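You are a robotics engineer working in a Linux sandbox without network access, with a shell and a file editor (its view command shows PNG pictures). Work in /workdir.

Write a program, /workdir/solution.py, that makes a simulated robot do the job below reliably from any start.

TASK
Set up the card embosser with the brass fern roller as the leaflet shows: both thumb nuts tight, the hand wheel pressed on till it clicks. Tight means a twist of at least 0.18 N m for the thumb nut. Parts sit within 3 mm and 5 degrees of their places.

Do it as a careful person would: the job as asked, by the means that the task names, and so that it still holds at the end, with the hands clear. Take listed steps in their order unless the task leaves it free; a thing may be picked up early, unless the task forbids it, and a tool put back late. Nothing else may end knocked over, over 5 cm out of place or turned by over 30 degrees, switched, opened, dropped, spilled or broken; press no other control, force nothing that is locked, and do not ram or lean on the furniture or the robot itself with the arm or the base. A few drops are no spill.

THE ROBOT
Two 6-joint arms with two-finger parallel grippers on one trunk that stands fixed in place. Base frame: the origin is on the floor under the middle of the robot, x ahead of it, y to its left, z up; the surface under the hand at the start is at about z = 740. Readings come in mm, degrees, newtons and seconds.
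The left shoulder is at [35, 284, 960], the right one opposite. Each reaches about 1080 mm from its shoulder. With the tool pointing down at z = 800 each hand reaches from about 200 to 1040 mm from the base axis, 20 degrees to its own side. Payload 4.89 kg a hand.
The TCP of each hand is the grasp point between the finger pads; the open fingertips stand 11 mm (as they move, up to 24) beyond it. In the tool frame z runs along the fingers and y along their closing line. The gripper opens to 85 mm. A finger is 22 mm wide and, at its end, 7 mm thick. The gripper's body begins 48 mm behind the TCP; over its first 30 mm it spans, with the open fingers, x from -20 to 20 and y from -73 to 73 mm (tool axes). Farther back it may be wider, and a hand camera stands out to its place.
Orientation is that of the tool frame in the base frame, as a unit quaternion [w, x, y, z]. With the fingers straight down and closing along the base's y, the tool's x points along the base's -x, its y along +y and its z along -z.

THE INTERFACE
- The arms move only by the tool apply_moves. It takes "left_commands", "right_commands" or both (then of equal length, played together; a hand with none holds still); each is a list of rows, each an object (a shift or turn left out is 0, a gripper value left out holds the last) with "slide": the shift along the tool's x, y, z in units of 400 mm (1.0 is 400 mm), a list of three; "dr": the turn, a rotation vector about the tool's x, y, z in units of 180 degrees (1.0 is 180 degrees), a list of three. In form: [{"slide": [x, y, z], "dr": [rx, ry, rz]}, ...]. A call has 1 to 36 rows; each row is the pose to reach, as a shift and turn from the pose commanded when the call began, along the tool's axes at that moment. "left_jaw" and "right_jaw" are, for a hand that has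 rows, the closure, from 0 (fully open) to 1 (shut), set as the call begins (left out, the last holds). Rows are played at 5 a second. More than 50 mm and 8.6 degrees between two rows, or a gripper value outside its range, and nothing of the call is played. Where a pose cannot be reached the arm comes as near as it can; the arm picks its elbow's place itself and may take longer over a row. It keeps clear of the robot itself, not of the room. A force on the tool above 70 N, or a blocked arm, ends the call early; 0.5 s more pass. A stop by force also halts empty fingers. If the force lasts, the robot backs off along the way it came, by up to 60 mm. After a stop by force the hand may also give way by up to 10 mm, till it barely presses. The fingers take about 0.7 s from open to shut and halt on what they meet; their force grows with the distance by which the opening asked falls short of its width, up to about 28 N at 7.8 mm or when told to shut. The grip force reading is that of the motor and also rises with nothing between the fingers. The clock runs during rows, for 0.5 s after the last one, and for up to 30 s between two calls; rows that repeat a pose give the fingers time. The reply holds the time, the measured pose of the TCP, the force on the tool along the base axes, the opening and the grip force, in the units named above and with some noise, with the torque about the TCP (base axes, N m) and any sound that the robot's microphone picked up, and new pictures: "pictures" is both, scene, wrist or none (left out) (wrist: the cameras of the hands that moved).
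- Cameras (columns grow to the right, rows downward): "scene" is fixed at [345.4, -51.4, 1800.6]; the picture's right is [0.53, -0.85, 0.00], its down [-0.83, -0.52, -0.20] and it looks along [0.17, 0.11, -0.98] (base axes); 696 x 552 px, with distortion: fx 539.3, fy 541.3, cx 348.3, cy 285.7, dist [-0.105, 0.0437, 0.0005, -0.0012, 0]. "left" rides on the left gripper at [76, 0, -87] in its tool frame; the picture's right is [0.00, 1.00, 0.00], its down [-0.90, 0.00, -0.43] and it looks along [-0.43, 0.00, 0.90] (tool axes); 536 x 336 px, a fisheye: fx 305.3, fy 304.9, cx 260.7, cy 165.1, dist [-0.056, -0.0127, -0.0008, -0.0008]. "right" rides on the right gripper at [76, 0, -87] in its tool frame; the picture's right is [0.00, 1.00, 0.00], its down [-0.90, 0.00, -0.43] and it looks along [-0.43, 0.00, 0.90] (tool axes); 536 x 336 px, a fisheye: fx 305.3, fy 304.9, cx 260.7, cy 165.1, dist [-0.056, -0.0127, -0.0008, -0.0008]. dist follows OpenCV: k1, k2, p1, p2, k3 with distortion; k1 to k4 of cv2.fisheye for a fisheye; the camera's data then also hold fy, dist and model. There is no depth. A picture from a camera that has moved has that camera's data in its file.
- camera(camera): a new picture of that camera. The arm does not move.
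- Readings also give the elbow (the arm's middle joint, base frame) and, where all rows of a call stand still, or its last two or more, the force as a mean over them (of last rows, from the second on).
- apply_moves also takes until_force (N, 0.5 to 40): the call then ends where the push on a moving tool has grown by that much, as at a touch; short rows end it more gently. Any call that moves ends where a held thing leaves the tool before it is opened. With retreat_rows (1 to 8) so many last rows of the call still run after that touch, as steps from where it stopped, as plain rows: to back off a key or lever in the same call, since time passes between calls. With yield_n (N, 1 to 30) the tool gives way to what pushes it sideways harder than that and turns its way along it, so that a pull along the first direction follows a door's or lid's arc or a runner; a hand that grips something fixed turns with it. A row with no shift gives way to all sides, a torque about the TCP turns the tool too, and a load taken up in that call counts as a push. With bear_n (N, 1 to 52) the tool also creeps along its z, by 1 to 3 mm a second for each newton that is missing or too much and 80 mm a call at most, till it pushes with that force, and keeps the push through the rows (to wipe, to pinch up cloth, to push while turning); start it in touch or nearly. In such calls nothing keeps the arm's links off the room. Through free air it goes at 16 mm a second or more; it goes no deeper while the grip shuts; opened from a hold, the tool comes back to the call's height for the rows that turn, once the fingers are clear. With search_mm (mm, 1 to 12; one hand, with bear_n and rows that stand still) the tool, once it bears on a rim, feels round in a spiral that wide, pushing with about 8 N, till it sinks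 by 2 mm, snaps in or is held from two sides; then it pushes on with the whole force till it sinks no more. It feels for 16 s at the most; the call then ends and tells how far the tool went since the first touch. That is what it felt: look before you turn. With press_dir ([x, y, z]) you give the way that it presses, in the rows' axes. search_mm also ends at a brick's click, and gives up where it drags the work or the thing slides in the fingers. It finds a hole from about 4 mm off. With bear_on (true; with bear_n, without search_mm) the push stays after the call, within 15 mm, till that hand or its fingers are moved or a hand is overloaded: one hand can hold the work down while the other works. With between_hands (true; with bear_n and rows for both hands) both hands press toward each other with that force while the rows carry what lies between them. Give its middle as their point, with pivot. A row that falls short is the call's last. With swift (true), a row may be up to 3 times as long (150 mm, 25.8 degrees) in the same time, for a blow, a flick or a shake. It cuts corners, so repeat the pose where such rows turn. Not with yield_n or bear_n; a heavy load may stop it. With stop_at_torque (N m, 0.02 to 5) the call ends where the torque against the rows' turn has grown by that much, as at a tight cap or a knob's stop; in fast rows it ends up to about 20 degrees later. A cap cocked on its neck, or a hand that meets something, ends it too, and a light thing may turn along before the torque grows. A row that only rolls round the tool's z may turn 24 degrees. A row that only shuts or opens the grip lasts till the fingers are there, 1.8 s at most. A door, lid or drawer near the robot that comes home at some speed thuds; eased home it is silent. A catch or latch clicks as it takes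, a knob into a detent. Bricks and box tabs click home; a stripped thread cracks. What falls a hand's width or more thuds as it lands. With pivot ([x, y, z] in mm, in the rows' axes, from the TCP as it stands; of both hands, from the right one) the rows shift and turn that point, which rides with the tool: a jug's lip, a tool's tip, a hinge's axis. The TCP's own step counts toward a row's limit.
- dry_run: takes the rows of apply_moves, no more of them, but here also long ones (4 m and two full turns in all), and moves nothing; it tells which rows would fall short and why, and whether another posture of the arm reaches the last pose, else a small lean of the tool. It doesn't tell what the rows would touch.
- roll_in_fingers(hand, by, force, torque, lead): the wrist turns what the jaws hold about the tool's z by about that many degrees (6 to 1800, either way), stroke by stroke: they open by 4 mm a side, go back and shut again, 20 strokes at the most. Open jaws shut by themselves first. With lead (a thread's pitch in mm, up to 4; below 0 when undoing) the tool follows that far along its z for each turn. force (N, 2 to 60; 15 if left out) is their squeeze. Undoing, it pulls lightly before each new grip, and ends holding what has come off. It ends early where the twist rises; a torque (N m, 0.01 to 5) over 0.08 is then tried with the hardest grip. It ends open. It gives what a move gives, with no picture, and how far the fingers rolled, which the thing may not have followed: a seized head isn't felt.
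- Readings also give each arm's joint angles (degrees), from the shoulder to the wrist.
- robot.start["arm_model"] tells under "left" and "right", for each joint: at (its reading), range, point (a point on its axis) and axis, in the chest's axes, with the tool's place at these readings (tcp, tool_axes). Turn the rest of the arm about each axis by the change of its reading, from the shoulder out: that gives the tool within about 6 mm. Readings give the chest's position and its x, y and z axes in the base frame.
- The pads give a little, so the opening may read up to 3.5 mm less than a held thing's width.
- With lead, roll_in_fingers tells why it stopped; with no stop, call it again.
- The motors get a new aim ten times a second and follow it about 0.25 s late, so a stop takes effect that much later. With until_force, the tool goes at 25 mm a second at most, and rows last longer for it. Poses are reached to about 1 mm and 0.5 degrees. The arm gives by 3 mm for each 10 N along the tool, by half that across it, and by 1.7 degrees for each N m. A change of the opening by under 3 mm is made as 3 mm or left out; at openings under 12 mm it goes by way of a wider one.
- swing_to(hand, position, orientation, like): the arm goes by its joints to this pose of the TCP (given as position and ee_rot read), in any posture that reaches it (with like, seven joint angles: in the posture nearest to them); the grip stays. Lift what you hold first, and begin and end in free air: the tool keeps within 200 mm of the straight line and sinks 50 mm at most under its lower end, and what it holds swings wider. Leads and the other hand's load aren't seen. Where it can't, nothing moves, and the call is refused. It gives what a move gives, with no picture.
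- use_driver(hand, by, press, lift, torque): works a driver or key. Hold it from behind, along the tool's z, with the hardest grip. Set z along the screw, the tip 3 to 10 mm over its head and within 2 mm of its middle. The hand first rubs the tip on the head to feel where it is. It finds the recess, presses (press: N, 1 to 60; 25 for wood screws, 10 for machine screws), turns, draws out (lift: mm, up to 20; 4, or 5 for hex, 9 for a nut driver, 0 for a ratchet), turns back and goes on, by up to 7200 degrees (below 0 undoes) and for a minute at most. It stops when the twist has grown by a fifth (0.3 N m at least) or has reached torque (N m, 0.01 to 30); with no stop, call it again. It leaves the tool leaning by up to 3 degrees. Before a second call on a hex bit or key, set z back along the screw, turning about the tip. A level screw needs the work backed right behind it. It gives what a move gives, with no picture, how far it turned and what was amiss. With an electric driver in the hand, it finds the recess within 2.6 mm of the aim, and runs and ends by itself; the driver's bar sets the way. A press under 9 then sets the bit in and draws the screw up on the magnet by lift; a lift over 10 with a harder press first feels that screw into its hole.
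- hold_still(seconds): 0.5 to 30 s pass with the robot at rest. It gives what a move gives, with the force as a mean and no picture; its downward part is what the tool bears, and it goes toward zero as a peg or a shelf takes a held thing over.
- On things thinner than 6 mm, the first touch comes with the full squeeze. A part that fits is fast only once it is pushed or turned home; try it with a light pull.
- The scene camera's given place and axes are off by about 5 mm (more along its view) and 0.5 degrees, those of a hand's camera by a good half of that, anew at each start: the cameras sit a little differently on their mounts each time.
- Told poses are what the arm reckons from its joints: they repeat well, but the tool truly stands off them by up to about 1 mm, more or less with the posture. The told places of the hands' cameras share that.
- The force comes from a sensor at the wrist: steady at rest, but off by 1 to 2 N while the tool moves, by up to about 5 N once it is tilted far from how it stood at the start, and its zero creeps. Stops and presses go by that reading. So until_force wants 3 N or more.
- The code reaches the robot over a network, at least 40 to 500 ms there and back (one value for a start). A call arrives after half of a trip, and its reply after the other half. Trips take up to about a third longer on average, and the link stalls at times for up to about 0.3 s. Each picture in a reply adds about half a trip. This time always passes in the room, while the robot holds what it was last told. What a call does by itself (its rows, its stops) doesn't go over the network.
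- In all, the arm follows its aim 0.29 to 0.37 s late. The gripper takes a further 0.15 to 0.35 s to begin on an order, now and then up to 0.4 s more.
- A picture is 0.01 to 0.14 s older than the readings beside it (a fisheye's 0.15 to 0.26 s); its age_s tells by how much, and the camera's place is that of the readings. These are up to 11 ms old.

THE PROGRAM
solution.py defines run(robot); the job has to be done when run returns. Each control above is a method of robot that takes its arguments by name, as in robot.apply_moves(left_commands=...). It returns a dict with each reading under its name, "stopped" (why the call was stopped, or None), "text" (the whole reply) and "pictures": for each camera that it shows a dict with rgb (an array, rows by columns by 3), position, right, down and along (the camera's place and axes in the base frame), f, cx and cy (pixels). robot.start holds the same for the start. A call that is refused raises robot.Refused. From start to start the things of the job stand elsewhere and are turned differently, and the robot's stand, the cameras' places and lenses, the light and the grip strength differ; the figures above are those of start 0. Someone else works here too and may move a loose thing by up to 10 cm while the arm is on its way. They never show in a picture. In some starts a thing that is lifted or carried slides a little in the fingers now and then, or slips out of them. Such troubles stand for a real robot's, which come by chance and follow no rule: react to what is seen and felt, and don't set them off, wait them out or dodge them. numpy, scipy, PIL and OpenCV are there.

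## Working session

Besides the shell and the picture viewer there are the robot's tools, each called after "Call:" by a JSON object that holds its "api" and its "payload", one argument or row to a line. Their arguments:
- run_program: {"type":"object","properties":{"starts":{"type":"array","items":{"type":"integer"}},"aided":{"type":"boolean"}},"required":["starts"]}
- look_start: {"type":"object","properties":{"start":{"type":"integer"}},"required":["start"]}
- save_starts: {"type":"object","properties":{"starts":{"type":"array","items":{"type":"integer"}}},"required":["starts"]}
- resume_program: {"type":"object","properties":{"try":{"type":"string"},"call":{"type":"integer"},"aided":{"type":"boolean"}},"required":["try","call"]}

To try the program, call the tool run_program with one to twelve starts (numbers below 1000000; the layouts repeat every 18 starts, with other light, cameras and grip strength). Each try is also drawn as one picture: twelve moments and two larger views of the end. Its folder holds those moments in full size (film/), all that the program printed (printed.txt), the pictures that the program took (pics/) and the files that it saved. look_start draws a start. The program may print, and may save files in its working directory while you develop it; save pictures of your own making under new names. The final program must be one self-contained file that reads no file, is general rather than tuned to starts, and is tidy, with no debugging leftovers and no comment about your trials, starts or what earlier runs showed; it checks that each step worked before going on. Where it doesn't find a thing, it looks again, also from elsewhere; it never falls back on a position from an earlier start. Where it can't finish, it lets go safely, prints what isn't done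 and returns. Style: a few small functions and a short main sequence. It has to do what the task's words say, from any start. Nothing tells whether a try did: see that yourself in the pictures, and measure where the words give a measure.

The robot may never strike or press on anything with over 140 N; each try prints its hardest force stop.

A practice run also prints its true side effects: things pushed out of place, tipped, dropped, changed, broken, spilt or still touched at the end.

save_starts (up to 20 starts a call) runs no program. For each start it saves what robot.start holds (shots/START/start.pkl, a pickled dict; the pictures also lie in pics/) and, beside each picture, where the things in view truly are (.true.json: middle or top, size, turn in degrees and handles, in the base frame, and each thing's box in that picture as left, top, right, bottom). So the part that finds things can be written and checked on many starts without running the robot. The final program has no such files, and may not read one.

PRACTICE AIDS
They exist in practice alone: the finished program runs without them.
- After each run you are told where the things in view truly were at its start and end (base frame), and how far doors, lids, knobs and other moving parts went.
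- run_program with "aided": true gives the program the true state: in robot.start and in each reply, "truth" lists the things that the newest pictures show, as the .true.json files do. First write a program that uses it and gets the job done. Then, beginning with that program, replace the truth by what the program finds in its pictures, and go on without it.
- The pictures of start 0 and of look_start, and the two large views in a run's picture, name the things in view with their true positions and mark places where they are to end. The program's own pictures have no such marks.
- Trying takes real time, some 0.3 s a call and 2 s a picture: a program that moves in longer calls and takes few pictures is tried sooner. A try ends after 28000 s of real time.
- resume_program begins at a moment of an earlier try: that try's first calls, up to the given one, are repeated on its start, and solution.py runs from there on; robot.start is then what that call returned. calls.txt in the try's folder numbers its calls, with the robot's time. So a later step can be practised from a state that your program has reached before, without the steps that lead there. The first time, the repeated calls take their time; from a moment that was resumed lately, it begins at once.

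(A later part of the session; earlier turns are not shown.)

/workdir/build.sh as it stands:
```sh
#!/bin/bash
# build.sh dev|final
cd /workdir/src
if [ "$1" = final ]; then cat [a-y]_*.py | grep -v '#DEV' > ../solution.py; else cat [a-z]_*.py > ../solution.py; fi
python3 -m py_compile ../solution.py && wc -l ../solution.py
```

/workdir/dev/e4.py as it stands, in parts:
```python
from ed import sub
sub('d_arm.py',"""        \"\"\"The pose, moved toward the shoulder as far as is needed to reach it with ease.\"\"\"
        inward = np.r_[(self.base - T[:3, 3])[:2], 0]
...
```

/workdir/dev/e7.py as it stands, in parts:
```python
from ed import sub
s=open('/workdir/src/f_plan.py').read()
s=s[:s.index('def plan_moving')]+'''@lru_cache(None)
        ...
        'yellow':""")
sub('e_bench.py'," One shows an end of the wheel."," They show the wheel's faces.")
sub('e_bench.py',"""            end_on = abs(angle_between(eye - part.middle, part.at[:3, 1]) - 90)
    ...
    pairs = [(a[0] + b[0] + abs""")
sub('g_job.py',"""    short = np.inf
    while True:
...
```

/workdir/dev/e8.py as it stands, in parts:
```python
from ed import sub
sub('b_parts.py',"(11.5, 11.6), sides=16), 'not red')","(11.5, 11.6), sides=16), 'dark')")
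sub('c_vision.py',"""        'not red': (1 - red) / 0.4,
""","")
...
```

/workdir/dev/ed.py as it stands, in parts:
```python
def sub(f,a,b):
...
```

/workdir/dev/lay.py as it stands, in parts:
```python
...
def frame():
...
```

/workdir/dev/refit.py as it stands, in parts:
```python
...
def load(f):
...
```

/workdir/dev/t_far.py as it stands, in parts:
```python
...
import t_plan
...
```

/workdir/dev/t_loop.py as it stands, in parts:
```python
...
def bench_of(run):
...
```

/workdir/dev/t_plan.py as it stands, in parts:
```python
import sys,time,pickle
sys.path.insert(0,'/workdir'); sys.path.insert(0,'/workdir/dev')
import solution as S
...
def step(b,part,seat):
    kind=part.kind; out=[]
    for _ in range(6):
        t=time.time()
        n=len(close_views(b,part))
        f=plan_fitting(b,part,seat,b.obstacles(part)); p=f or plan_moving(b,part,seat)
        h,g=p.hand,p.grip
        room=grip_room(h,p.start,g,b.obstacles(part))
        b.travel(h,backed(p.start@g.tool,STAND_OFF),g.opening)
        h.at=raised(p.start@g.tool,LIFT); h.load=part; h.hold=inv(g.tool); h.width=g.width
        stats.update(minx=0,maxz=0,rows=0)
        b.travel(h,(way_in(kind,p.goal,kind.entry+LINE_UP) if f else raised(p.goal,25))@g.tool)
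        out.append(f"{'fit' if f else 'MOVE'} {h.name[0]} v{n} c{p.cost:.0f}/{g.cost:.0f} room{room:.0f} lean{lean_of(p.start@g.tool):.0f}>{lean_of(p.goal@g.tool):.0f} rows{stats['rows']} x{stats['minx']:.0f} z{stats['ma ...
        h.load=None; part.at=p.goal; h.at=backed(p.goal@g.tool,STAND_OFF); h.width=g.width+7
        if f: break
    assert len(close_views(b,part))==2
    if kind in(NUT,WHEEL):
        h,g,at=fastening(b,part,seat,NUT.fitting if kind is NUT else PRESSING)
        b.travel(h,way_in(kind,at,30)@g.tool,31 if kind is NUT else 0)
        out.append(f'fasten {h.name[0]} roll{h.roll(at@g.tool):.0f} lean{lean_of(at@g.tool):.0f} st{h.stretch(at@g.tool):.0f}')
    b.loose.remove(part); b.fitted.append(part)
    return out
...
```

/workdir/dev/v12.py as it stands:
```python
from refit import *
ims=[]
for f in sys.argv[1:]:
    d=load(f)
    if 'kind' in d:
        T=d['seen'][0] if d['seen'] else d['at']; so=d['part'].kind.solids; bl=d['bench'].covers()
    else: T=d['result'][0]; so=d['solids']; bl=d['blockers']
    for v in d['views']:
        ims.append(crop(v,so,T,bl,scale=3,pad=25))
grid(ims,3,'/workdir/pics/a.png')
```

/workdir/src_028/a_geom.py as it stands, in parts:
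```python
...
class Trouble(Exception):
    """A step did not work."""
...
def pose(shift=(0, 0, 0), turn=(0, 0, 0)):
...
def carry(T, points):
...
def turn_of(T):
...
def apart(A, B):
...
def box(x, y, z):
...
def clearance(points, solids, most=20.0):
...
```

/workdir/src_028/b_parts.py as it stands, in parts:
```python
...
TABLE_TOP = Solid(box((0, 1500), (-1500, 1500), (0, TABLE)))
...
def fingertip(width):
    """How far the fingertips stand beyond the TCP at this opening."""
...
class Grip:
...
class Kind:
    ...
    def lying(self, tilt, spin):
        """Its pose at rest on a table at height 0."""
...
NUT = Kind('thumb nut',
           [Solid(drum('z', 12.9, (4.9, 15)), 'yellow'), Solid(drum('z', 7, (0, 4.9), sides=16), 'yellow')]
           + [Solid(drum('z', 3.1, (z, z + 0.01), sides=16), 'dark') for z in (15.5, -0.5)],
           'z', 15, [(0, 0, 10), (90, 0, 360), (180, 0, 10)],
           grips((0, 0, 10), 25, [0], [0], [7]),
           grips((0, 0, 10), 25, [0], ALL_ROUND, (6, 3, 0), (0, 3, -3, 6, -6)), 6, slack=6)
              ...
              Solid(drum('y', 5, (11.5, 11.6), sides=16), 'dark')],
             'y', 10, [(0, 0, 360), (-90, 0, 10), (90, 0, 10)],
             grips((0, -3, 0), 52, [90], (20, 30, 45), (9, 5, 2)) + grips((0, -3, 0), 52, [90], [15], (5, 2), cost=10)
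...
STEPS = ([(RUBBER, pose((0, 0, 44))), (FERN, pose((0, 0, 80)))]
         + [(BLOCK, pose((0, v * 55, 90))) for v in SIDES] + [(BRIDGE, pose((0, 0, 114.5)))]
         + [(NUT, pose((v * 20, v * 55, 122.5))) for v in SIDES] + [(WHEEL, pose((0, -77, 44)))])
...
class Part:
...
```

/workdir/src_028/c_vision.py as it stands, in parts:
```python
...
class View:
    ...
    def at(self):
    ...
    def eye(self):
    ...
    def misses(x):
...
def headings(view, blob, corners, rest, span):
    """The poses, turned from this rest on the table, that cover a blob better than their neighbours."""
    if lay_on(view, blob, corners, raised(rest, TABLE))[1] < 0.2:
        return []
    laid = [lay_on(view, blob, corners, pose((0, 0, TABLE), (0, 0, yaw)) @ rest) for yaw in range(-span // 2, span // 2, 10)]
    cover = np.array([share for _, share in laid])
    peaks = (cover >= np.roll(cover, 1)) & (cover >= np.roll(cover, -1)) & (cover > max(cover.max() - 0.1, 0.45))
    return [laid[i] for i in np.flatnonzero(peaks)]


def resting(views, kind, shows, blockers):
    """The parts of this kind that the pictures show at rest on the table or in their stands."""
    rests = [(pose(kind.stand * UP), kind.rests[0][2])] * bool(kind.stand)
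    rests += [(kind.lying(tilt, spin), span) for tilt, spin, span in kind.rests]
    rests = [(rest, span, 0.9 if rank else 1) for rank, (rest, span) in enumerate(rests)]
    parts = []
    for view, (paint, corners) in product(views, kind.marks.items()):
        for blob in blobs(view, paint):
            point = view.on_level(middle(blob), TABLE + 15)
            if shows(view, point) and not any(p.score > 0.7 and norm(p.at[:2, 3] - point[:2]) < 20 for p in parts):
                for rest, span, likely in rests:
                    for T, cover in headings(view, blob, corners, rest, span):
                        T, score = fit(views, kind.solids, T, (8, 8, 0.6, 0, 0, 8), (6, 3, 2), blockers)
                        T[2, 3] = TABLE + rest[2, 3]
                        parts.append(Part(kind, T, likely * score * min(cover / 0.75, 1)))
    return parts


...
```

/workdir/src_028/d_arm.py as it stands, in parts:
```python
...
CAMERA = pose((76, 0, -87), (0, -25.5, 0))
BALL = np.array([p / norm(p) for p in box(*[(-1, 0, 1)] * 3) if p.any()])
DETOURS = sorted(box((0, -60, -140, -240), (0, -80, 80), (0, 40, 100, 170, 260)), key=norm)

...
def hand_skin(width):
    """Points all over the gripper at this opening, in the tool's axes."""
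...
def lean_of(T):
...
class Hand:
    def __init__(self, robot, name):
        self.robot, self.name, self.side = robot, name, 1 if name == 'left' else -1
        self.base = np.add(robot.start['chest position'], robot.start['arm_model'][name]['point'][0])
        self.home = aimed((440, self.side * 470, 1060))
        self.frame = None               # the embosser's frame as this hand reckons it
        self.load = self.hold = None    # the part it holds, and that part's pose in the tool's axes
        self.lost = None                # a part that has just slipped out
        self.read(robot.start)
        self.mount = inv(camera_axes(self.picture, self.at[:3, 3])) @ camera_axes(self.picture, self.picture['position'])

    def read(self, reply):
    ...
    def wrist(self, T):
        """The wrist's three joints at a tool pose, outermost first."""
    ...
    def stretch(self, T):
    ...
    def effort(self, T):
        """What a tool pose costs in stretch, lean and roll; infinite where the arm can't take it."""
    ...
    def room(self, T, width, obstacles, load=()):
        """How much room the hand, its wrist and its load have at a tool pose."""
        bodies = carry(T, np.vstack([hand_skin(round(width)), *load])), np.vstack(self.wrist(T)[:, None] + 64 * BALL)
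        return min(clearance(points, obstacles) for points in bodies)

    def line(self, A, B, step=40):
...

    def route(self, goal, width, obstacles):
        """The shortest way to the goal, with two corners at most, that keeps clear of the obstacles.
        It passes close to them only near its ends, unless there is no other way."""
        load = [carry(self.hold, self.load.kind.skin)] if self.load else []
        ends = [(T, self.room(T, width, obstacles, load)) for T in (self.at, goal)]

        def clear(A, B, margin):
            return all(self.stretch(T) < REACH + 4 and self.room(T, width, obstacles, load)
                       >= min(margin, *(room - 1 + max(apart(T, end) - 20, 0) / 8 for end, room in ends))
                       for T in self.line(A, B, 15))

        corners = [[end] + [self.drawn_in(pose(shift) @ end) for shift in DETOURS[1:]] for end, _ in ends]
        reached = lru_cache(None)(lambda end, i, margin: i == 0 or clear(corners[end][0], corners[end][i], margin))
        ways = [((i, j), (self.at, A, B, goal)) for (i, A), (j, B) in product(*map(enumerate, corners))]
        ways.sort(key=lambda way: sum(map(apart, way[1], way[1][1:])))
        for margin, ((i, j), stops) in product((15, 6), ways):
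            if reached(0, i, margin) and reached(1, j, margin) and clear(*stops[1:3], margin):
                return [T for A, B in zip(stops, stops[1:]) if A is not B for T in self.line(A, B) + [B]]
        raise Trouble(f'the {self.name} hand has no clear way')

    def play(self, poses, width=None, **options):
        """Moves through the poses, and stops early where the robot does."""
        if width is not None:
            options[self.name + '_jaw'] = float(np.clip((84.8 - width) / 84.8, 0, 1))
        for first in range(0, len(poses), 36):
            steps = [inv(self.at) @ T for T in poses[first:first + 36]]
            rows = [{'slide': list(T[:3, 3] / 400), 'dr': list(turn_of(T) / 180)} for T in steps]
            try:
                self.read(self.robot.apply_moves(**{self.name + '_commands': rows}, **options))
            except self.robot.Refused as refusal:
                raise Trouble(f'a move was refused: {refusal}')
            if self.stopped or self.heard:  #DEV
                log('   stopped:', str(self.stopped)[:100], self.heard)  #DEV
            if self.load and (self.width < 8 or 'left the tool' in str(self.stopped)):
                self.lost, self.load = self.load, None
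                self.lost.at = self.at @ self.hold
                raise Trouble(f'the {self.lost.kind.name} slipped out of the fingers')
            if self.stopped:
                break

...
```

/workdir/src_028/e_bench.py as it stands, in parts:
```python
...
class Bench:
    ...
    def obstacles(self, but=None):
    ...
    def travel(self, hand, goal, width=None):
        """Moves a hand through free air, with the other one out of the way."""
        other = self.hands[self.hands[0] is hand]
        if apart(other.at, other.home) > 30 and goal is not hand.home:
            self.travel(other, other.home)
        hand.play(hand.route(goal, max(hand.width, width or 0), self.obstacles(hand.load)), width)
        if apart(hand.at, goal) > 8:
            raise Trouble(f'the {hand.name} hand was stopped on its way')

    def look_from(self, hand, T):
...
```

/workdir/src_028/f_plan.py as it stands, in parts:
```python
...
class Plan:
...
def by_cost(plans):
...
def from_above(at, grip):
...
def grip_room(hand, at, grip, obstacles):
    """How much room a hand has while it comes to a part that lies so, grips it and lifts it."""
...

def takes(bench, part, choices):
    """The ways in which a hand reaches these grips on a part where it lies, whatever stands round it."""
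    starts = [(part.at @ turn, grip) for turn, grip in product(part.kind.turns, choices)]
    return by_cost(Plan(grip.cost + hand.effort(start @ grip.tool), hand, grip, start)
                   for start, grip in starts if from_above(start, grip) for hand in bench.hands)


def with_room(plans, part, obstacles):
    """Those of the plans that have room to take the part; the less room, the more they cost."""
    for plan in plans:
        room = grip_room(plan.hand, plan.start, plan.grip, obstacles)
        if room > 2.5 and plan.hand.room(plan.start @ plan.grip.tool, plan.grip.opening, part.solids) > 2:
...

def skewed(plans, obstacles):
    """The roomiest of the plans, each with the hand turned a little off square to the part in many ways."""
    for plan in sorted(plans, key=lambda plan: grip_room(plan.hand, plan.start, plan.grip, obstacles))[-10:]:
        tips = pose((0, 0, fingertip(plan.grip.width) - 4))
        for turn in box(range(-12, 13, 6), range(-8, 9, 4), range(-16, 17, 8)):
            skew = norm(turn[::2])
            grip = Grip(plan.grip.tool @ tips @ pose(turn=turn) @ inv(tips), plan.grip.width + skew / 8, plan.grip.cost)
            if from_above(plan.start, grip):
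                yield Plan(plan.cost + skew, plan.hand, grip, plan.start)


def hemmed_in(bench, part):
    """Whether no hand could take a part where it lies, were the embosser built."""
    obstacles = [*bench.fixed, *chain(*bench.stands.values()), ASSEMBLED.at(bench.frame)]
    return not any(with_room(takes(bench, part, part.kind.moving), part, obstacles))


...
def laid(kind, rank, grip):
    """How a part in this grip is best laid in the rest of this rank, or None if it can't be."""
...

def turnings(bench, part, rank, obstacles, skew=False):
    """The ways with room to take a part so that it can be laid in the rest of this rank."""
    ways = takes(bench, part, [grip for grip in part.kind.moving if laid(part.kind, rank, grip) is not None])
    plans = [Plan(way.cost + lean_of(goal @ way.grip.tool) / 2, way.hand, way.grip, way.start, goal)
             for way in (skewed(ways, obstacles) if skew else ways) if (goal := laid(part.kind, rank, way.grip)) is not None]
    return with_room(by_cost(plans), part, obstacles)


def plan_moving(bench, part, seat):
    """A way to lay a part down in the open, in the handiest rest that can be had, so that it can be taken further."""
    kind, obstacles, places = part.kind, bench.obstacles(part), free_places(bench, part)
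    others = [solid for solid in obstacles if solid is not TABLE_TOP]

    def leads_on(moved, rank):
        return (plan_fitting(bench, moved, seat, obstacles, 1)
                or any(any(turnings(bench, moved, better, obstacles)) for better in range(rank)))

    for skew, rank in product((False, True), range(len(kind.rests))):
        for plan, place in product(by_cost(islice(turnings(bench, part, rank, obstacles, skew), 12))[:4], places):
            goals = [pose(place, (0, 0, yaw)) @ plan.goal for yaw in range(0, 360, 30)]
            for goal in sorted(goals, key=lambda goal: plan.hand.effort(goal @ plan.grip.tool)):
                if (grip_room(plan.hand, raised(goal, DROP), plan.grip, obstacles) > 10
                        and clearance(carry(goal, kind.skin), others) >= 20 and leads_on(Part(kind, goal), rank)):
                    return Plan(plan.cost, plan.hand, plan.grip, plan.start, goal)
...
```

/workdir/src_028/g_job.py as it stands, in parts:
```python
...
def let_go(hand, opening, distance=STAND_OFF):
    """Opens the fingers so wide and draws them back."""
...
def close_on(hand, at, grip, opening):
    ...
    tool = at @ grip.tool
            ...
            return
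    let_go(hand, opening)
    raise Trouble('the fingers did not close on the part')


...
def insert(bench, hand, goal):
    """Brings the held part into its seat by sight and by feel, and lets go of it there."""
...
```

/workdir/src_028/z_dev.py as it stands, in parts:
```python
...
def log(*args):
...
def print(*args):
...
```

```bash
cd /workdir; grep -n -E "thumb nut|!!|stopped" runs/028_start129/log.txt | sed -n 6,24p | cut -c1-250; cd dev; python3 v12.py ../runs/028_start129/k04[2-5]*.pkl; ls ../runs/028_start129/k04*
```

```text
44:  218    stopped: stopped in row 7 (right hand): the force on the tool changed by as much as was asked; the commanded  
60:  298    stopped: stopped in row 7 (right hand): the force on the tool changed by as much as was asked; the commanded  
79:  385    stopped: stopped in row 6 (left hand): the force on the tool changed by as much as was asked; the commanded p 
83:  408 recognise thumb nut <714.9 135.3 740.5 | 0.0 0.0 -13.5> ((0.95, <715.0 135.1 740.5 | 0.0 0.0 5.3>))
85:   [k035_take]   412 take left thumb nut 0.94 <-0.5 0.1 -0.0 | 0.0 0.0 -0.0> tool <714.5 135.3 767.8 | 15.2 179.4 0.0> 0.00
91:  438    stopped: stopped in row 4 (left hand): the force on the tool changed by as much as was asked; the commanded p 
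94:  462 recognise thumb nut <855.4 180.6 867.2 | -0.0 0.5 -127.5> ((0.93, <855.4 179.9 866.9 | -1.3 -0.6 -2.5>))
107:  561    stopped: stopped in row 20 (left hand): the torque grew by the amount asked; the commanded pose is now the me 
123:  591 recognise thumb nut <855.4 179.9 866.9 | -1.3 -0.6 -2.5> ((0.97, <855.9 180.3 862.2 | -0.3 -1.0 -1.3>))
125:  604 recognise thumb nut <1054.4 -212.2 740.5 | 0.0 0.0 -4.0> ((0.96, <1054.1 -213.7 740.5 | 0.0 0.0 -16.2>))
127:   [k041_take]   609 take right thumb nut 0.92 <-1.2 -0.7 -0.0 | 0.0 0.0 0.1> tool <1047.6 -218.0 767.8 | -37.5 145.9 10.0> 30.00
129:  618    stopped: stopped in row 8 (right hand): the held thing left the tool; the commanded pose is now the measured  
130:  618 !! Trying again: the thumb nut slipped out of the fingers.
131:  630 recognise thumb nut <837.1 -70.1 742.6 | -0.4 -0.0 29.9> ((0.55, <921.5 -104.6 752.9 | 34.9 -106.4 -106.4>))
132:   [k042_inspect]   640 recognise thumb nut <921.5 -104.6 752.9 | 34.9 -106.4 -106.4> ((0.64, <921.2 -104.6 752.9 | 34.6 -106.7 -106.7>))
134:   [k044_take]   652 take left thumb nut 0.59 <-0.0 0.7 0.2 | 0.1 0.0 0.0> tool <909.4 -87.3 771.3 | 69.0 135.7 -18.5> 30.00
135:  658 !! Trying again: the fingers did not close on the part.
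136:  674 recognise thumb nut <921.2 -104.6 752.9 | 34.6 -106.7 -106.7> ((0.60, <921.3 -104.4 752.9 | 35.1 -106.3 -106.3>))
138:   [k046_take]   687 take left thumb nut 0.60 <-0.0 0.4 0.3 | -0.0 -0.0 -0.0> tool <909.1 -87.3 771.3 | 68.6 135.9 -18.4> 30.00
../runs/028_start129/k040_inspect.pkl
../runs/028_start129/k041_take.pkl
../runs/028_start129/k042_inspect.pkl
../runs/028_start129/k043_inspect.pkl
../runs/028_start129/k044_take.pkl
../runs/028_start129/k045_inspect.pkl
../runs/028_start129/k046_take.pkl
../runs/028_start129/k047_inspect.pkl
../runs/028_start129/k048_take.pkl
../runs/028_start129/k049_inspect.pkl
```

View /workdir/pics/a.png

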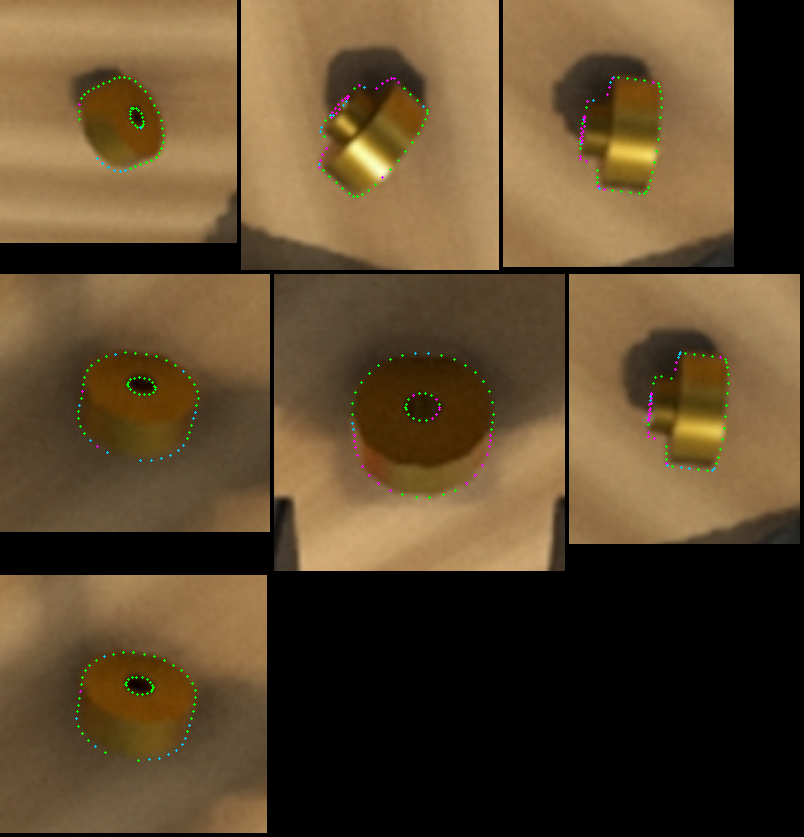

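```bash
cd /workdir; awk '$2>=645 && $2<=660' runs/028_start129/calls.txt; cat > solution.py <<'E'
def run(robot):
    print(robot.start['text'])
E
```

```text
256 645.5 s apply_moves
257 651.3 s apply_moves
258 652.3 s apply_moves
259 655.4 s apply_moves
260 657.6 s apply_moves
```

Call:
{"api": "resume_program", "payload": {
  "try": "028_start129",
  "call": 259
}}

```text
start 129: the program ran to its end; ended at 655 s after 0 calls; force stops 0; side effects: em bridge is still touched; picture: runs/030_start129/film.png
truly, at the start (base frame, mm): rubber roller middle [690.0, 469.0, 772.0], turned 2.0 degrees; fern roller middle [761.0, 480.0, 772.0], turned 2.0 degrees; pressure block middle [1030.0, -129.0, 752.0], turned 71.0 degrees; pressure block middle [853.0, -165.0, 752.0], turned 0.0 degrees; bridge plate middle [738.0, -35.0, 755.0], turned 27.0 degrees; thumb nut middle [1054.0, -214.0, 747.0], turned -124.0 degrees; thumb nut middle [714.0, 135.0, 747.0], turned -175.0 degrees; hand wheel middle [919.0, -242.0, 772.0], turned -152.0 degrees
truly, at the end (base frame, mm): rubber roller middle [835.0, 117.0, 784.0], turned 0.0 degrees; fern roller middle [835.0, 125.0, 820.0], turned 0.0 degrees; pressure block middle [835.0, 180.0, 842.0], turned -90.0 degrees; bridge plate middle [835.0, 124.0, 870.0], turned -90.0 degrees; thumb nut middle [855.0, 180.0, 870.0], turned -68.0 degrees; hand wheel middle [919.0, -242.0, 772.0], turned -152.0 degrees; chock block middle [917.0, -243.0, 746.0], turned -61.0 degrees; embosser leaflet middle [1016.0, 169.0, 873.0], turned -90.0 degrees; yellow t-shirt middle [733.0, -596.0, 762.0], its own corners (two of the hem, then the upper outer ends) [[714.0, -648.0, 743.0], [732.0, -589.0,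 742.0], [800.0, -617.0, 741.0], [621.0, -546.0, 741.0]], the middle of its top edge [741.0, -539.0, 742.0], 22% lying open
clock: 655.4
left_position: [910.0, -87.5, 775.8]
left_ee_rot: [0.234, 0.439, 0.859, -0.119]
left_force: [0.7, 0.4, 0.3]
left_ft_torque: [0.0, 0.11, -0.05]
left_gripper_width: 36.8
left_grasp_force: 0.1
left_joint angles: [18.9, 74.5, 0.0, 35.3, 135.5, 73.1, -31.2]
left_elbow: [444.9, 281.1, 1073.9]
right_position: [437.6, -468.4, 1059.7]
right_ee_rot: [0.002, 0.004, 1.0, 0.002]
right_force: [0.1, 0.8, -0.9]
right_ft_torque: [-0.12, 0.01, 0.02]
right_gripper_width: 85.2
right_grasp_force: 0.1
right_joint angles: [-28.0, -17.9, 0.0, 117.2, 99.3, 89.8, -27.6]
right_elbow: [-52.2, -351.9, 1364.0]
left joints allow a turn about the tool's z of: [140.0, -200.0]
the left forearm leant on something, up to 20 N
chest position: [-0.2, -0.1, 959.9]
chest axes: [[1.0, -0.0001, 0.0004], [0.0001, 1.0, 0.0], [-0.0004, 0.0, 1.0]]
```

```bash
cd /workdir; ./build.sh dev; cd dev; cat > t_fore.py <<'E'
from t_loop import *
b=bench_of('028_start129'); h=b.hands[0]
st=pickle.load(open('/workdir/shots/3/start.pkl','rb'))
m=st['arm_model']['left']
for k,v in m.items(): print(k,v)
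def fk(q):
    T=np.eye(4); pts=[]
    for a0,p,ax,a in zip(m['at'],m['point'],m['axis'],q):
        pts.append(carry(T,p)+st['chest position'])
        T=T@pose(p)@pose(turn=np.array(ax)*(a-a0))@pose(-np.array(p))
    return np.array(pts),carry(T,m['tcp'])+st['chest position']
print(fk([18.9, 74.5, 0.0, 35.3, 135.5, 73.1, -31.2]))
T=pose((910,-87.5,775.8),Rotation.from_quat([0.439,0.859,-0.119,0.234]).as_rotvec(degrees=True))
print(h.wrist(T),h.base,h.stretch(T))
E
python3 t_fore.py; grep -l "leant" ../runs/*/printed.txt ../runs/*/log.txt 2>/dev/null | head
```

```text
1475 ../solution.py
at [-4.57, -0.96, 0.0, 99.83, 98.87, 90.0, -4.59]
range [[-170.0, 170.0], [-95.0, 112.0], [0.0, 0.0], [2.0, 164.0], [-66.0, 273.0], [-170.0, 170.0], [-175.0, 175.0]]
point [[60.0, 420.0, 0.0], [71.0, 282.4, 0.0], [71.0, 282.4, 0.0], [53.5, 412.5, 424.9], [439.6, 443.3, 364.5], [449.7, 316.7, 364.5], [549.4, 324.7, 264.5]]
axis [[0.0, 0.0, -1.0], [-0.0797, 0.9968, 0.0], [0.0, 0.0, 0.0], [-0.0797, 0.9968, 0.0], [0.0797, -0.9968, 0.0], [0.9968, 0.0797, 0.0], [0.0, 0.0001, 1.0]]
slides [False, False, False, False, False, False, False]
tcp [549.4, 324.7, 122.4]
tool_axes [[-1.0, 0.0002, 0.0], [0.0002, 1.0, -0.0001], [0.0, -0.0001, -1.0]]
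(array([[  60.        ,  420.        ,  959.9       ],
       [  15.2881633 ,  289.40286504,  959.9       ],
       [  15.2881633 ,  289.40286504,  959.9       ],
       [ 445.18152632,  280.77892408, 1073.43234816],
       [ 794.12355188,  161.24418584,  940.68853796],
       [ 752.96922136,   41.09473313,  940.67885001],
       [ 868.08965212,  -29.01403336,  897.82867751]]), array([910.49703601, -87.19587475, 775.3178734 ]))
[[837.96309025  11.74208344 984.42812013]
 [752.70818988  40.95890154 941.09245925]
 [796.14977607 167.72178486 941.09245925]] [ 60.  420.  959.9] 778.4051093342773
../runs/030_start129/printed.txt
```

View /workdir/runs/030_start129/film.png

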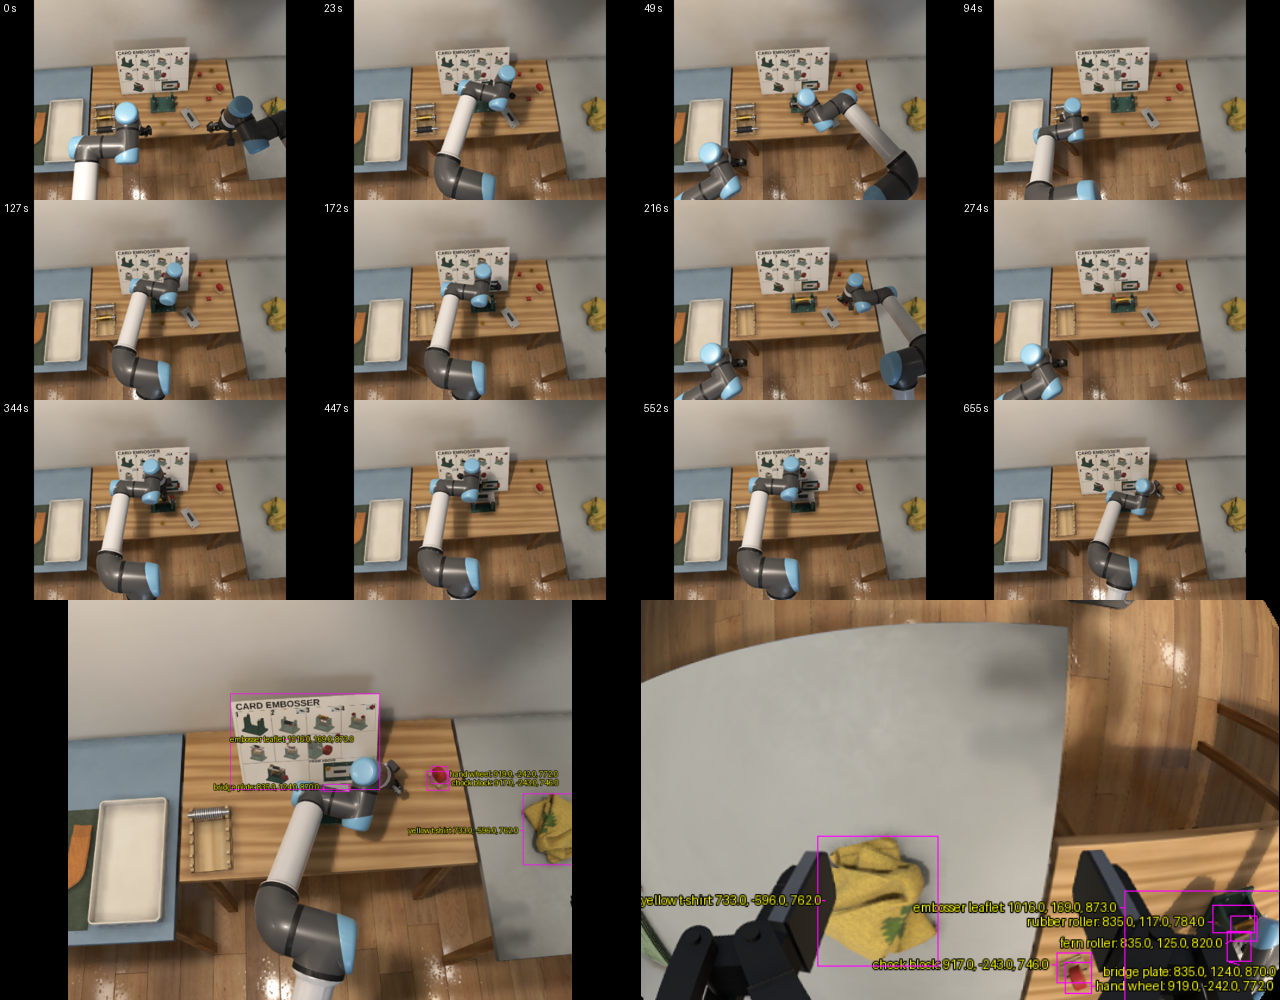

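```bash
cd /workdir; cat > dev/stat_slip.py <<'E'
import glob,re,sys
for d in sorted(glob.glob('/workdir/runs/0[12]*_start*')):
    try: L=open(d+'/log.txt').read().split('\n')
    except: continue
    if d[14:17] in('027',): continue
    fr=[l for l in L if 'calibrated right' in l]
    if not fr: continue
    F=[float(v) for v in re.search(r'<([^|]*)',fr[0]).group(1).split()]
    for i,l in enumerate(L):
        if 'slipped out' in l:
            take=[x for x in L[:i] if ' take ' in x and 'tool' in x][-1]
            t=[float(v) for v in re.search(r'tool <([^|]*)',take).group(1).split()]
            rec=[x for x in L[i:] if 'recognise' in x and '((' in x][:1]
            row=re.search(r'row (\d+)',L[i-1]); 
            g=[x for x in L[:i] if 'gripped' in x][-1].split()
            p=[float(v) for v in re.search(r'\(\([\d.]+, <([^>]*)>',rec[0]).group(1).replace('|','').split()] if rec else [0]*6
            print(d[14:],l.split('the ')[1][:10],'dt',int(l.split()[0])-int(g[0]),'from',[round(a-b) for a,b in zip(t[:2],F)],'to',[round(a-b) for a,b in zip(p[:3],F)],[round(a) for a in p[3:]])
E
python3 dev/stat_slip.py; ls -d runs/0[12]*_start* | wc -l; cd dev; time python3 t_map.py 028_start129 5
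```

```text
020_start76 bridge pla dt 1 from [20, -270] to [20, -270, 0] [0, 0, -32]
021_start79 thumb nut  dt 3 from [-24, -251] to [-49, -243, 15] [178, -27, 0]
021_start79 thumb nut  dt 3 from [-49, -242] to [-58, -196, 15] [180, 8, 0]
021_start79 thumb nut  dt 2 from [-60, -180] to [-59, -182, 15] [180, 7, 0]
021_start79 thumb nut  dt 1 from [-61, -181] to [-62, -182, 15] [178, -24, 0]
021_start87 thumb nut  dt 2 from [-59, -181] to [-22, -210, 15] [180, 10, 0]
021_start88 thumb nut  dt 4 from [-51, -397] to [-50, -378, 0] [0, 0, 3]
023_start79 pressure b dt 4 from [-68, -385] to [-9, -167, 0] [0, 0, 0]
023_start83 bridge pla dt 2 from [-144, -274] to [-145, -274, 0] [0, 0, -22]
023_start84 thumb nut  dt 1 from [-32, -236] to [-32, -236, 0] [0, 0, 30]
023_start87 pressure b dt 4 from [169, -367] to [98, -254, 0] [0, 0, 54]
026_start116 thumb nut  dt 4 from [170, -399] to [129, -324, 0] [0, 0, -21]
028_start128 thumb nut  dt 4 from [50, -339] to [77, -318, 0] [0, 0, 1]
028_start128 thumb nut  dt 1 from [77, -319] to [75, -316, 0] [0, 0, -14]
028_start129 thumb nut  dt 4 from [212, -343] to [86, -230, 13] [35, -106, -106]
028_start131 thumb nut  dt 1 from [65, 16] to [65, 18, 0] [0, 0, -18]
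028_start140 bridge pla dt 2 from [-25, -342] to [-27, -343, 0] [0, 0, 81]
028_start140 bridge pla dt 2 from [-27, -343] to [-26, -340, 0] [0, 0, 81]
028_start153 pressure b dt 5 from [-104, 57] to [-686, 75, -740] [0, 0, 0]
80
frame [835. 125. 740.] leaflet [  85. -166.    2.] [239. 255. 266.]
  145 # # # # # # # # # # # # # # # # m m m m m m
  125 # # # # # # # # # # # # # # # # # m m m m m
  105 # # # # # # # # # # # # # # # # # m m m m m
   85 # # # # # # # # # # # # # # # # # m m m m m
   65 . . . # m # # X # # X X m m m m m m m m m m
   45 . . . # # # # # # # # # . m m m m m m m m m
   25 . . m # # # # # # # # # m . . m m m m m m m
    5 . m m # # # # # # # # # m m . . . m m m m m
  -15 . . m # # # # # # # # # m . . . . . m m m m
  -35 . . m # # # # # # # # # m . . . . . . . m m
  -55 . . . # # # # # # # # # . . . . . . . . . m
  -75 . . . . m m m m m m m . . . . . . . . . . .
  -95 . . . . . . . . . . . . . . . . . . . . . .
real	2m47.567s
user	4m48.030s
sys	0m0.137s
```

```bash
cd /workdir; cat > /tmp/e.py <<'E'
import sys; sys.path.insert(0,'/workdir/dev')
from ed import sub
# wrist model
sub('d_arm.py','''BALL = np.array([p / norm(p) for p in box(*[(-1, 0, 1)] * 3) if p.any()])
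''','''WRIST = 70          # the wrist and the forearm's end lie within this of the lines between the wrist's joints
''')
sub('d_arm.py','''        bodies = carry(T, np.vstack([hand_skin(round(width)), *load])), np.vstack(self.wrist(T)[:, None] + 64 * BALL)
        return min(clearance(points, obstacles) for points in bodies)
''','''        joints = self.wrist(T)
        return min(clearance(carry(T, np.vstack([hand_skin(round(width)), *load])), obstacles),
                   clearance(np.vstack(np.linspace(joints[:2], joints[1:], 4)), obstacles, WRIST + 20) - WRIST)
''')
# fingers narrow on the way
sub('e_bench.py','''        """Moves a hand through free air, with the other one out of the way."""
''','''        """Moves a hand through free air, with the other one out of the way. The fingers narrow to the given
        width before the move, or widen to it afterwards."""
''')
sub('e_bench.py','''        hand.play(hand.route(goal, max(hand.width, width or 0), self.obstacles(hand.load)), width)
        if apart(hand.at, goal) > 8:
            raise Trouble(f'the {hand.name} hand was stopped on its way')
''','''        if width is not None and width < hand.width - 2:
            hand.play([hand.at] * 4, width)
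        hand.play(hand.route(goal, self.obstacles(hand.load)))
        if apart(hand.at, goal) > 8:
            raise Trouble(f'the {hand.name} hand was stopped on its way')
        if width is not None and width > hand.width + 2:
            hand.play([goal] * 4, width)
''')
sub('d_arm.py','def route(self, goal, width, obstacles):','def route(self, goal, obstacles):')
sub('d_arm.py','self.room(T, width, obstacles, load)) for T in (self.at, goal)]','self.room(T, self.width, obstacles, load)) for T in (self.at, goal)]')
sub('d_arm.py','and self.room(T, width, obstacles, load)\n','and self.room(T, self.width, obstacles, load)\n')
sub('d_arm.py','''            if self.stopped or self.heard:  #DEV
''','''            if 'leant' in self.reply['text']:  #DEV
                log('   LEANT:', [line for line in self.reply['text'].split('\\n') if 'leant' in line], self.at)  #DEV
            if self.stopped or self.heard:  #DEV
''')
# round things have no heading
sub('b_parts.py',"[(0, 0, 10), (90, 0, 360), (180, 0, 10)]","[(0, 0, 0), (90, 0, 360), (180, 0, 0)]")
sub('b_parts.py',"[(0, 0, 360), (-90, 0, 10), (90, 0, 10)]","[(0, 0, 360), (-90, 0, 0), (90, 0, 0)]")
sub('c_vision.py',"for yaw in range(-span // 2, span // 2, 10)]","for yaw in range(-span // 2, span // 2, 10) or [0]]")
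sub('c_vision.py',"(8, 8, 0.6, 0, 0, 8), (6, 3, 2), blockers)","(8, 8, 0.6, 0, 0, min(span, 8)), (6, 3, 2), blockers)")
# eased grips
s=open('/workdir/src/f_plan.py').read()
a=s.index('def skewed('); b=s.index('def hemmed_in')
s=s[:a]+'''def eased(plan, obstacles):
    """The plan with the hand turned a little off square to the part, where that gives it more room."""
    tips = pose((0, 0, fingertip(plan.grip.width) - 4))

    def turned(turn):
        skew = norm(turn[::2])
        grip = Grip(plan.grip.tool @ tips @ pose(turn=turn) @ inv(tips), plan.grip.width + skew / 8, plan.grip.cost)
        room = grip_room(plan.hand, plan.start, grip, obstacles) if from_above(plan.start, grip) else -np.inf
        return min(room, 6) - skew / 8, turn, Plan(plan.cost + skew, plan.hand, grip, plan.start)

    best = turned(np.zeros(3))
    for spread in np.linspace(8, 1, 80):
        best = max(best, turned(np.clip(np.random.normal(best[1], spread), -15, 15)), key=lambda tried: tried[0])
    return best[2]


'''+s[b:]
open('/workdir/src/f_plan.py','w').write(s)
sub('f_plan.py','''def turnings(bench, part, rank, obstacles, skew=False):
    """The ways with room to take a part so that it can be laid in the rest of this rank."""
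    ways = takes(bench, part, [grip for grip in part.kind.moving if laid(part.kind, rank, grip) is not None])
    plans = [Plan(way.cost + lean_of(goal @ way.grip.tool) / 2, way.hand, way.grip, way.start, goal)
             for way in (skewed(ways, obstacles) if skew else ways) if (goal := laid(part.kind, rank, way.grip)) is not None]
''','''def turnings(bench, part, rank, obstacles, cramped=False):
    """The ways with room to take a part so that it can be laid in the rest of this rank. Where it is cramped,
    the roomiest of the deep grips are eased."""
    ways = takes(bench, part, [grip for grip in part.kind.moving if laid(part.kind, rank, grip) is not None])
    if cramped:
        deep = sorted((way for way in ways if way.grip.cost < 15), key=lambda way: grip_room(way.hand, way.start, way.grip, obstacles))
        ways = [eased(way, obstacles) for way in deep[-16:]]
    plans = [Plan(way.cost + lean_of(goal @ way.grip.tool) / 2, way.hand, way.grip, way.start, goal)
             for way in ways if (goal := laid(part.kind, rank, way.grip)) is not None]
''')
sub('f_plan.py','for skew, rank in product((False, True)','for cramped, rank in product((False, True)')
sub('f_plan.py','turnings(bench, part, rank, obstacles, skew), 12)','turnings(bench, part, rank, obstacles, cramped), 12)')
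E
python3 /tmp/e.py; ./build.sh dev; cd dev; cat > t_map5.py <<'E'
from t_loop import *
from multiprocessing import Pool
import time
b=bench_of(sys.argv[1]); b.loose=[p for p in b.loose if norm(p.at[:2,3]-b.frame[:2,3]-(65,16))>20]
seat=STEPS[5][1]; rest=int(sys.argv[2])
def one(xy):
    part=Part(NUT,pose((*(b.frame[:2,3]+xy),740),(0,0,(xy[0]*7+xy[1]*3)%360 if rest==1 else 0))@NUT.lying(*NUT.rests[rest][:2]))
    if clearance(carry(part.at,NUT.corners),[s for s in b.obstacles() if s is not TABLE_TOP])<0: return '     #    '
    try: p=plan_moving(b,part,seat); T=p.start@p.grip.tool; return f'{p.hand.name[0]}c{p.grip.cost:<2}l{lean_of(T):<2.0f}s{(p.grip.width-25)*8:<2.0f}'
    except Trouble: return '     X    '
if __name__=='__main__':
    ys=list(range(75,-76,-15)); print('     ',' '.join(f'{y:^10}' for y in ys))
    with Pool(2) as P:
        for x in (78,72,67,63): print(f'{x:5d}',' '.join(P.map(one,[(x,y) for y in ys])),flush=True)
E
time python3 t_map5.py 028_start149 0
```

```text
1492 ../solution.py
          75         60         45         30         15         0         -15        -30        -45        -60        -75    
   78 lc6 l10s3  lc6 l13s3  rc6 l12s5  rc12l15s0  rc9 l15s0  rc9 l15s0  rc12l0 s0  rc6 l0 s0  rc12l0 s0  rc12l0 s0  rc12l0 s0 
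   72 rc6 l11s2  rc6 l10s7  rc6 l7 s8  rc9 l10s3  rc9 l10s0  rc9 l0 s0  rc6 l0 s0  rc6 l0 s0  rc6 l0 s0  rc6 l0 s0  rc6 l0 s0 
   67 lc12l8 s4  rc6 l7 s6  rc12l8 s9  rc12l7 s1  rc9 l0 s0  rc9 l0 s0  rc9 l0 s0  rc6 l0 s0  rc9 l0 s0  rc9 l0 s0  rc12l0 s0 
   63 rc12l10s4  lc12l10s8  rc12l8 s8  rc12l4 s11 rc12l3 s10 rc12l0 s0  rc12l0 s0  rc9 l0 s0  rc9 l6 s7  rc9 l5 s6  rc9 l0 s0 
real	4m35.989s
user	8m7.137s
sys	0m0.173s
```

```bash
cd /workdir; cat > /tmp/e.py <<'E'
import sys; sys.path.insert(0,'/workdir/dev')
from ed import sub
sub('d_arm.py','''        self.lost = None                # a part that has just slipped out
''','''        self.lost = None                # a part that has just slipped out
        self.misses = []                # tool poses at which it failed to grip a part
''')
sub('f_plan.py','''def takes(bench, part, choices):
    """The ways in which a hand reaches these grips on a part where it lies, whatever stands round it."""
    starts = [(part.at @ turn, grip) for turn, grip in product(part.kind.turns, choices)]
    return by_cost(Plan(grip.cost + hand.effort(start @ grip.tool), hand, grip, start)
                   for start, grip in starts if from_above(start, grip) for hand in bench.hands)
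''','''def takes(bench, part, choices):
    """The ways in which a hand reaches these grips on a part where it lies, whatever stands round it.
    A way like one that has failed costs more, and is left out once it has failed three times."""
    def cost(hand, T):
        failed = sum(apart(T, miss) < 15 and norm(turn_of(inv(miss) @ T)) < 25 for miss in hand.misses)
        return hand.effort(T) + (20 * failed if failed < 3 else np.inf)

    starts = [(part.at @ turn, grip) for turn, grip in product(part.kind.turns, choices)]
    return by_cost(Plan(grip.cost + cost(hand, start @ grip.tool), hand, grip, start)
                   for start, grip in starts if from_above(start, grip) for hand in bench.hands)
''')
sub('g_job.py','''    let_go(hand, opening)
    raise Trouble('the fingers did not close on the part')
''','''    hand.misses.append(tool)
    let_go(hand, opening)
    raise Trouble('the fingers did not close on the part')
''')
E
python3 /tmp/e.py; ./build.sh dev; cd dev; sed -n 50,100p t_plan.py; cat t_plan2.py
```

```text
1499 ../solution.py
        h.at=raised(p.start@g.tool,LIFT); h.load=part; h.hold=inv(g.tool); h.width=g.width
        stats.update(minx=0,maxz=0,rows=0)
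        b.travel(h,(way_in(kind,p.goal,kind.entry+LINE_UP) if f else raised(p.goal,25))@g.tool)
        out.append(f"{'fit' if f else 'MOVE'} {h.name[0]} v{n} c{p.cost:.0f}/{g.cost:.0f} room{room:.0f} lean{lean_of(p.start@g.tool):.0f}>{lean_of(p.goal@g.tool):.0f} rows{stats['rows']} x{stats['minx']:.0f} z{stats['maxz']:.0f} {time.time()-t:.1f}s"+('' if f else S._fmt(inv(b.frame)@p.goal)))
        h.load=None; part.at=p.goal; h.at=backed(p.goal@g.tool,STAND_OFF); h.width=g.width+7
        if f: break
    assert len(close_views(b,part))==2
    if kind in(NUT,WHEEL):
        h,g,at=fastening(b,part,seat,NUT.fitting if kind is NUT else PRESSING)
        b.travel(h,way_in(kind,at,30)@g.tool,31 if kind is NUT else 0)
        out.append(f'fasten {h.name[0]} roll{h.roll(at@g.tool):.0f} lean{lean_of(at@g.tool):.0f} st{h.stretch(at@g.tool):.0f}')
    b.loose.remove(part); b.fitted.append(part)
    return out
if __name__=='__main__':
  for s in map(int,sys.argv[1:]):
    b=setup(s); print('start',s)
    for kind,seat in STEPS:
        part=min((p for p in b.loose if p.kind is kind),key=lambda p:apart(p.at,b.frame@seat))
        try: print('  ',kind.name[:6],' | '.join(step(b,part,seat)))
        except Trouble as e:
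            print('  ',kind.name,'TROUBLE',e)
            for h in b.hands: h.load=None; h.at=h.home
            part.at=b.frame@seat; b.loose.remove(part); b.fitted.append(part)
from t_far import *
from t_plan import step,stats
RUNS={}
for r in sorted(glob.glob('/workdir/runs/*/bench.pkl')):
    if int(r.split('/')[-2][:3])>=19: RUNS[int(r.split('start')[1].split('/')[0])%18]=r[:-10]
for s in map(int,sys.argv[1:]):
    b=real(RUNS[s],s) if s in RUNS else t_plan.setup(s); print('layout',s,s in RUNS)
    for part in b.loose:
        if hemmed_in(b,part):
            try:
                p=plan_moving(b,part,dict(STEPS)[part.kind]); h,g=p.hand,p.grip; T=p.start@g.tool
                print('   early',part.kind.name,h.name,round(g.width,1),'room',round(grip_room(h,p.start,g,b.obstacles(part)),1),T[:3,2].round(2),T[:3,1].round(2),S._fmt(inv(b.frame)@p.goal))
                close_views(b,part); b.travel(h,backed(T,STAND_OFF),g.opening); h.at=raised(T,LIFT); h.load=part; h.hold=inv(g.tool); h.width=g.width
                b.travel(h,raised(p.goal,25)@g.tool); h.load=None; part.at=p.goal
            except Trouble as e: print('   early',part.kind.name,'TROUBLE',e)
    for kind,seat in STEPS:
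        part=min((p for p in b.loose if p.kind is kind),key=lambda p:apart(p.at,b.frame@seat))
        try:
            o=step(b,part,seat)
            if 'MOVE' in o[0] or kind is WHEEL or int(o[0].split('room')[1].split()[0])<4: print('  ',kind.name[:6],' | '.join(x for x in o if 'fasten' not in x))
        except Trouble as e:
            print('  ',kind.name,'TROUBLE',e)
            for h in b.hands: h.load=None; h.at=h.home
            part.at=b.frame@seat; b.loose.remove(part); b.fitted.append(part)
```

```bash
cd /workdir/dev; sed -i 's/n=len(close_views(b,part))/n=len(close_views(b,part)[1])/; s/assert len(close_views(b,part))==2/assert len(close_views(b,part)[1])==2/' t_plan.py; mkdir -p /tmp/off && cp ../solution.py /tmp/off/solution_snapshot.py; (timeout 3000 python3 t_plan2.py 0 1 2 3 4 5 6 7 8 > /tmp/off/a.txt 2>&1 &) ; timeout 560 python3 t_plan2.py 9 10 11 12 13 14 15 16 17 > /tmp/off/b.txt 2>&1; sleep 15; cat /tmp/off/a.txt /tmp/off/b.txt | cut -c1-210
```

```text
layout 9 True
   hand w fit r v2 c99/9 room6 lean22>22 rows12 x-0 z72 0.9s
layout 10 True
   hand w fit r v2 c83/0 room8 lean20>20 rows9 x0 z112 0.9s
layout 11 True
   thumb  MOVE r v2 c29/6 room15 lean0>0 rows4 x-130 z35 2.1s<-130.0 -180.0 0.5 | 0.0 0.0 -0.2> | fit l v2 c85/3 room20 lean0>0 rows27 x-129 z180 1.1s
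   hand w fit r v2 c101/0 room8 lean20>22 rows7 x-0 z67 0.9s
layout 12 True
   hand w fit r v2 c81/0 room8 lean20>22 rows12 x-0 z84 0.8s
layout 13 True
   thumb  MOVE r v2 c46/6 room15 lean15>15 rows10 x-20 z80 0.9s<-20.0 -180.0 0.5 | 0.0 0.0 0.0> | fit r v2 c63/3 room20 lean0>0 rows20 x-20 z141 0.8s
   hand w fit r v2 c82/0 room8 lean20>22 rows9 x-0 z112 0.9s
layout 14 True
   hand w fit r v2 c83/0 room8 lean20>22 rows9 x-0 z112 1.0s
layout 15 True
   thumb  MOVE r v2 c31/6 room20 lean0>0 rows5 x-60 z36 1.1s<-60.0 -180.0 0.5 | 0.0 0.0 -0.3> | fit l v2 c71/3 room20 lean0>0 rows29 x-59 z180 0.9s
   hand w fit r v2 c115/9 room6 lean22>22 rows11 x-0 z72 0.8s
layout 16 True
   hand w MOVE r v2 c42/0 room18 lean30>0 rows9 x-60 z69 1.1s<-60.0 -180.0 25.7 | 0.0 0.0 -0.3> | fit r v2 c76/0 room20 lean22>22 rows4 x-40 z58 0.9s
layout 17 True
   hand w fit r v2 c80/0 room8 lean20>20 rows8 x-0 z72 1.0s
```

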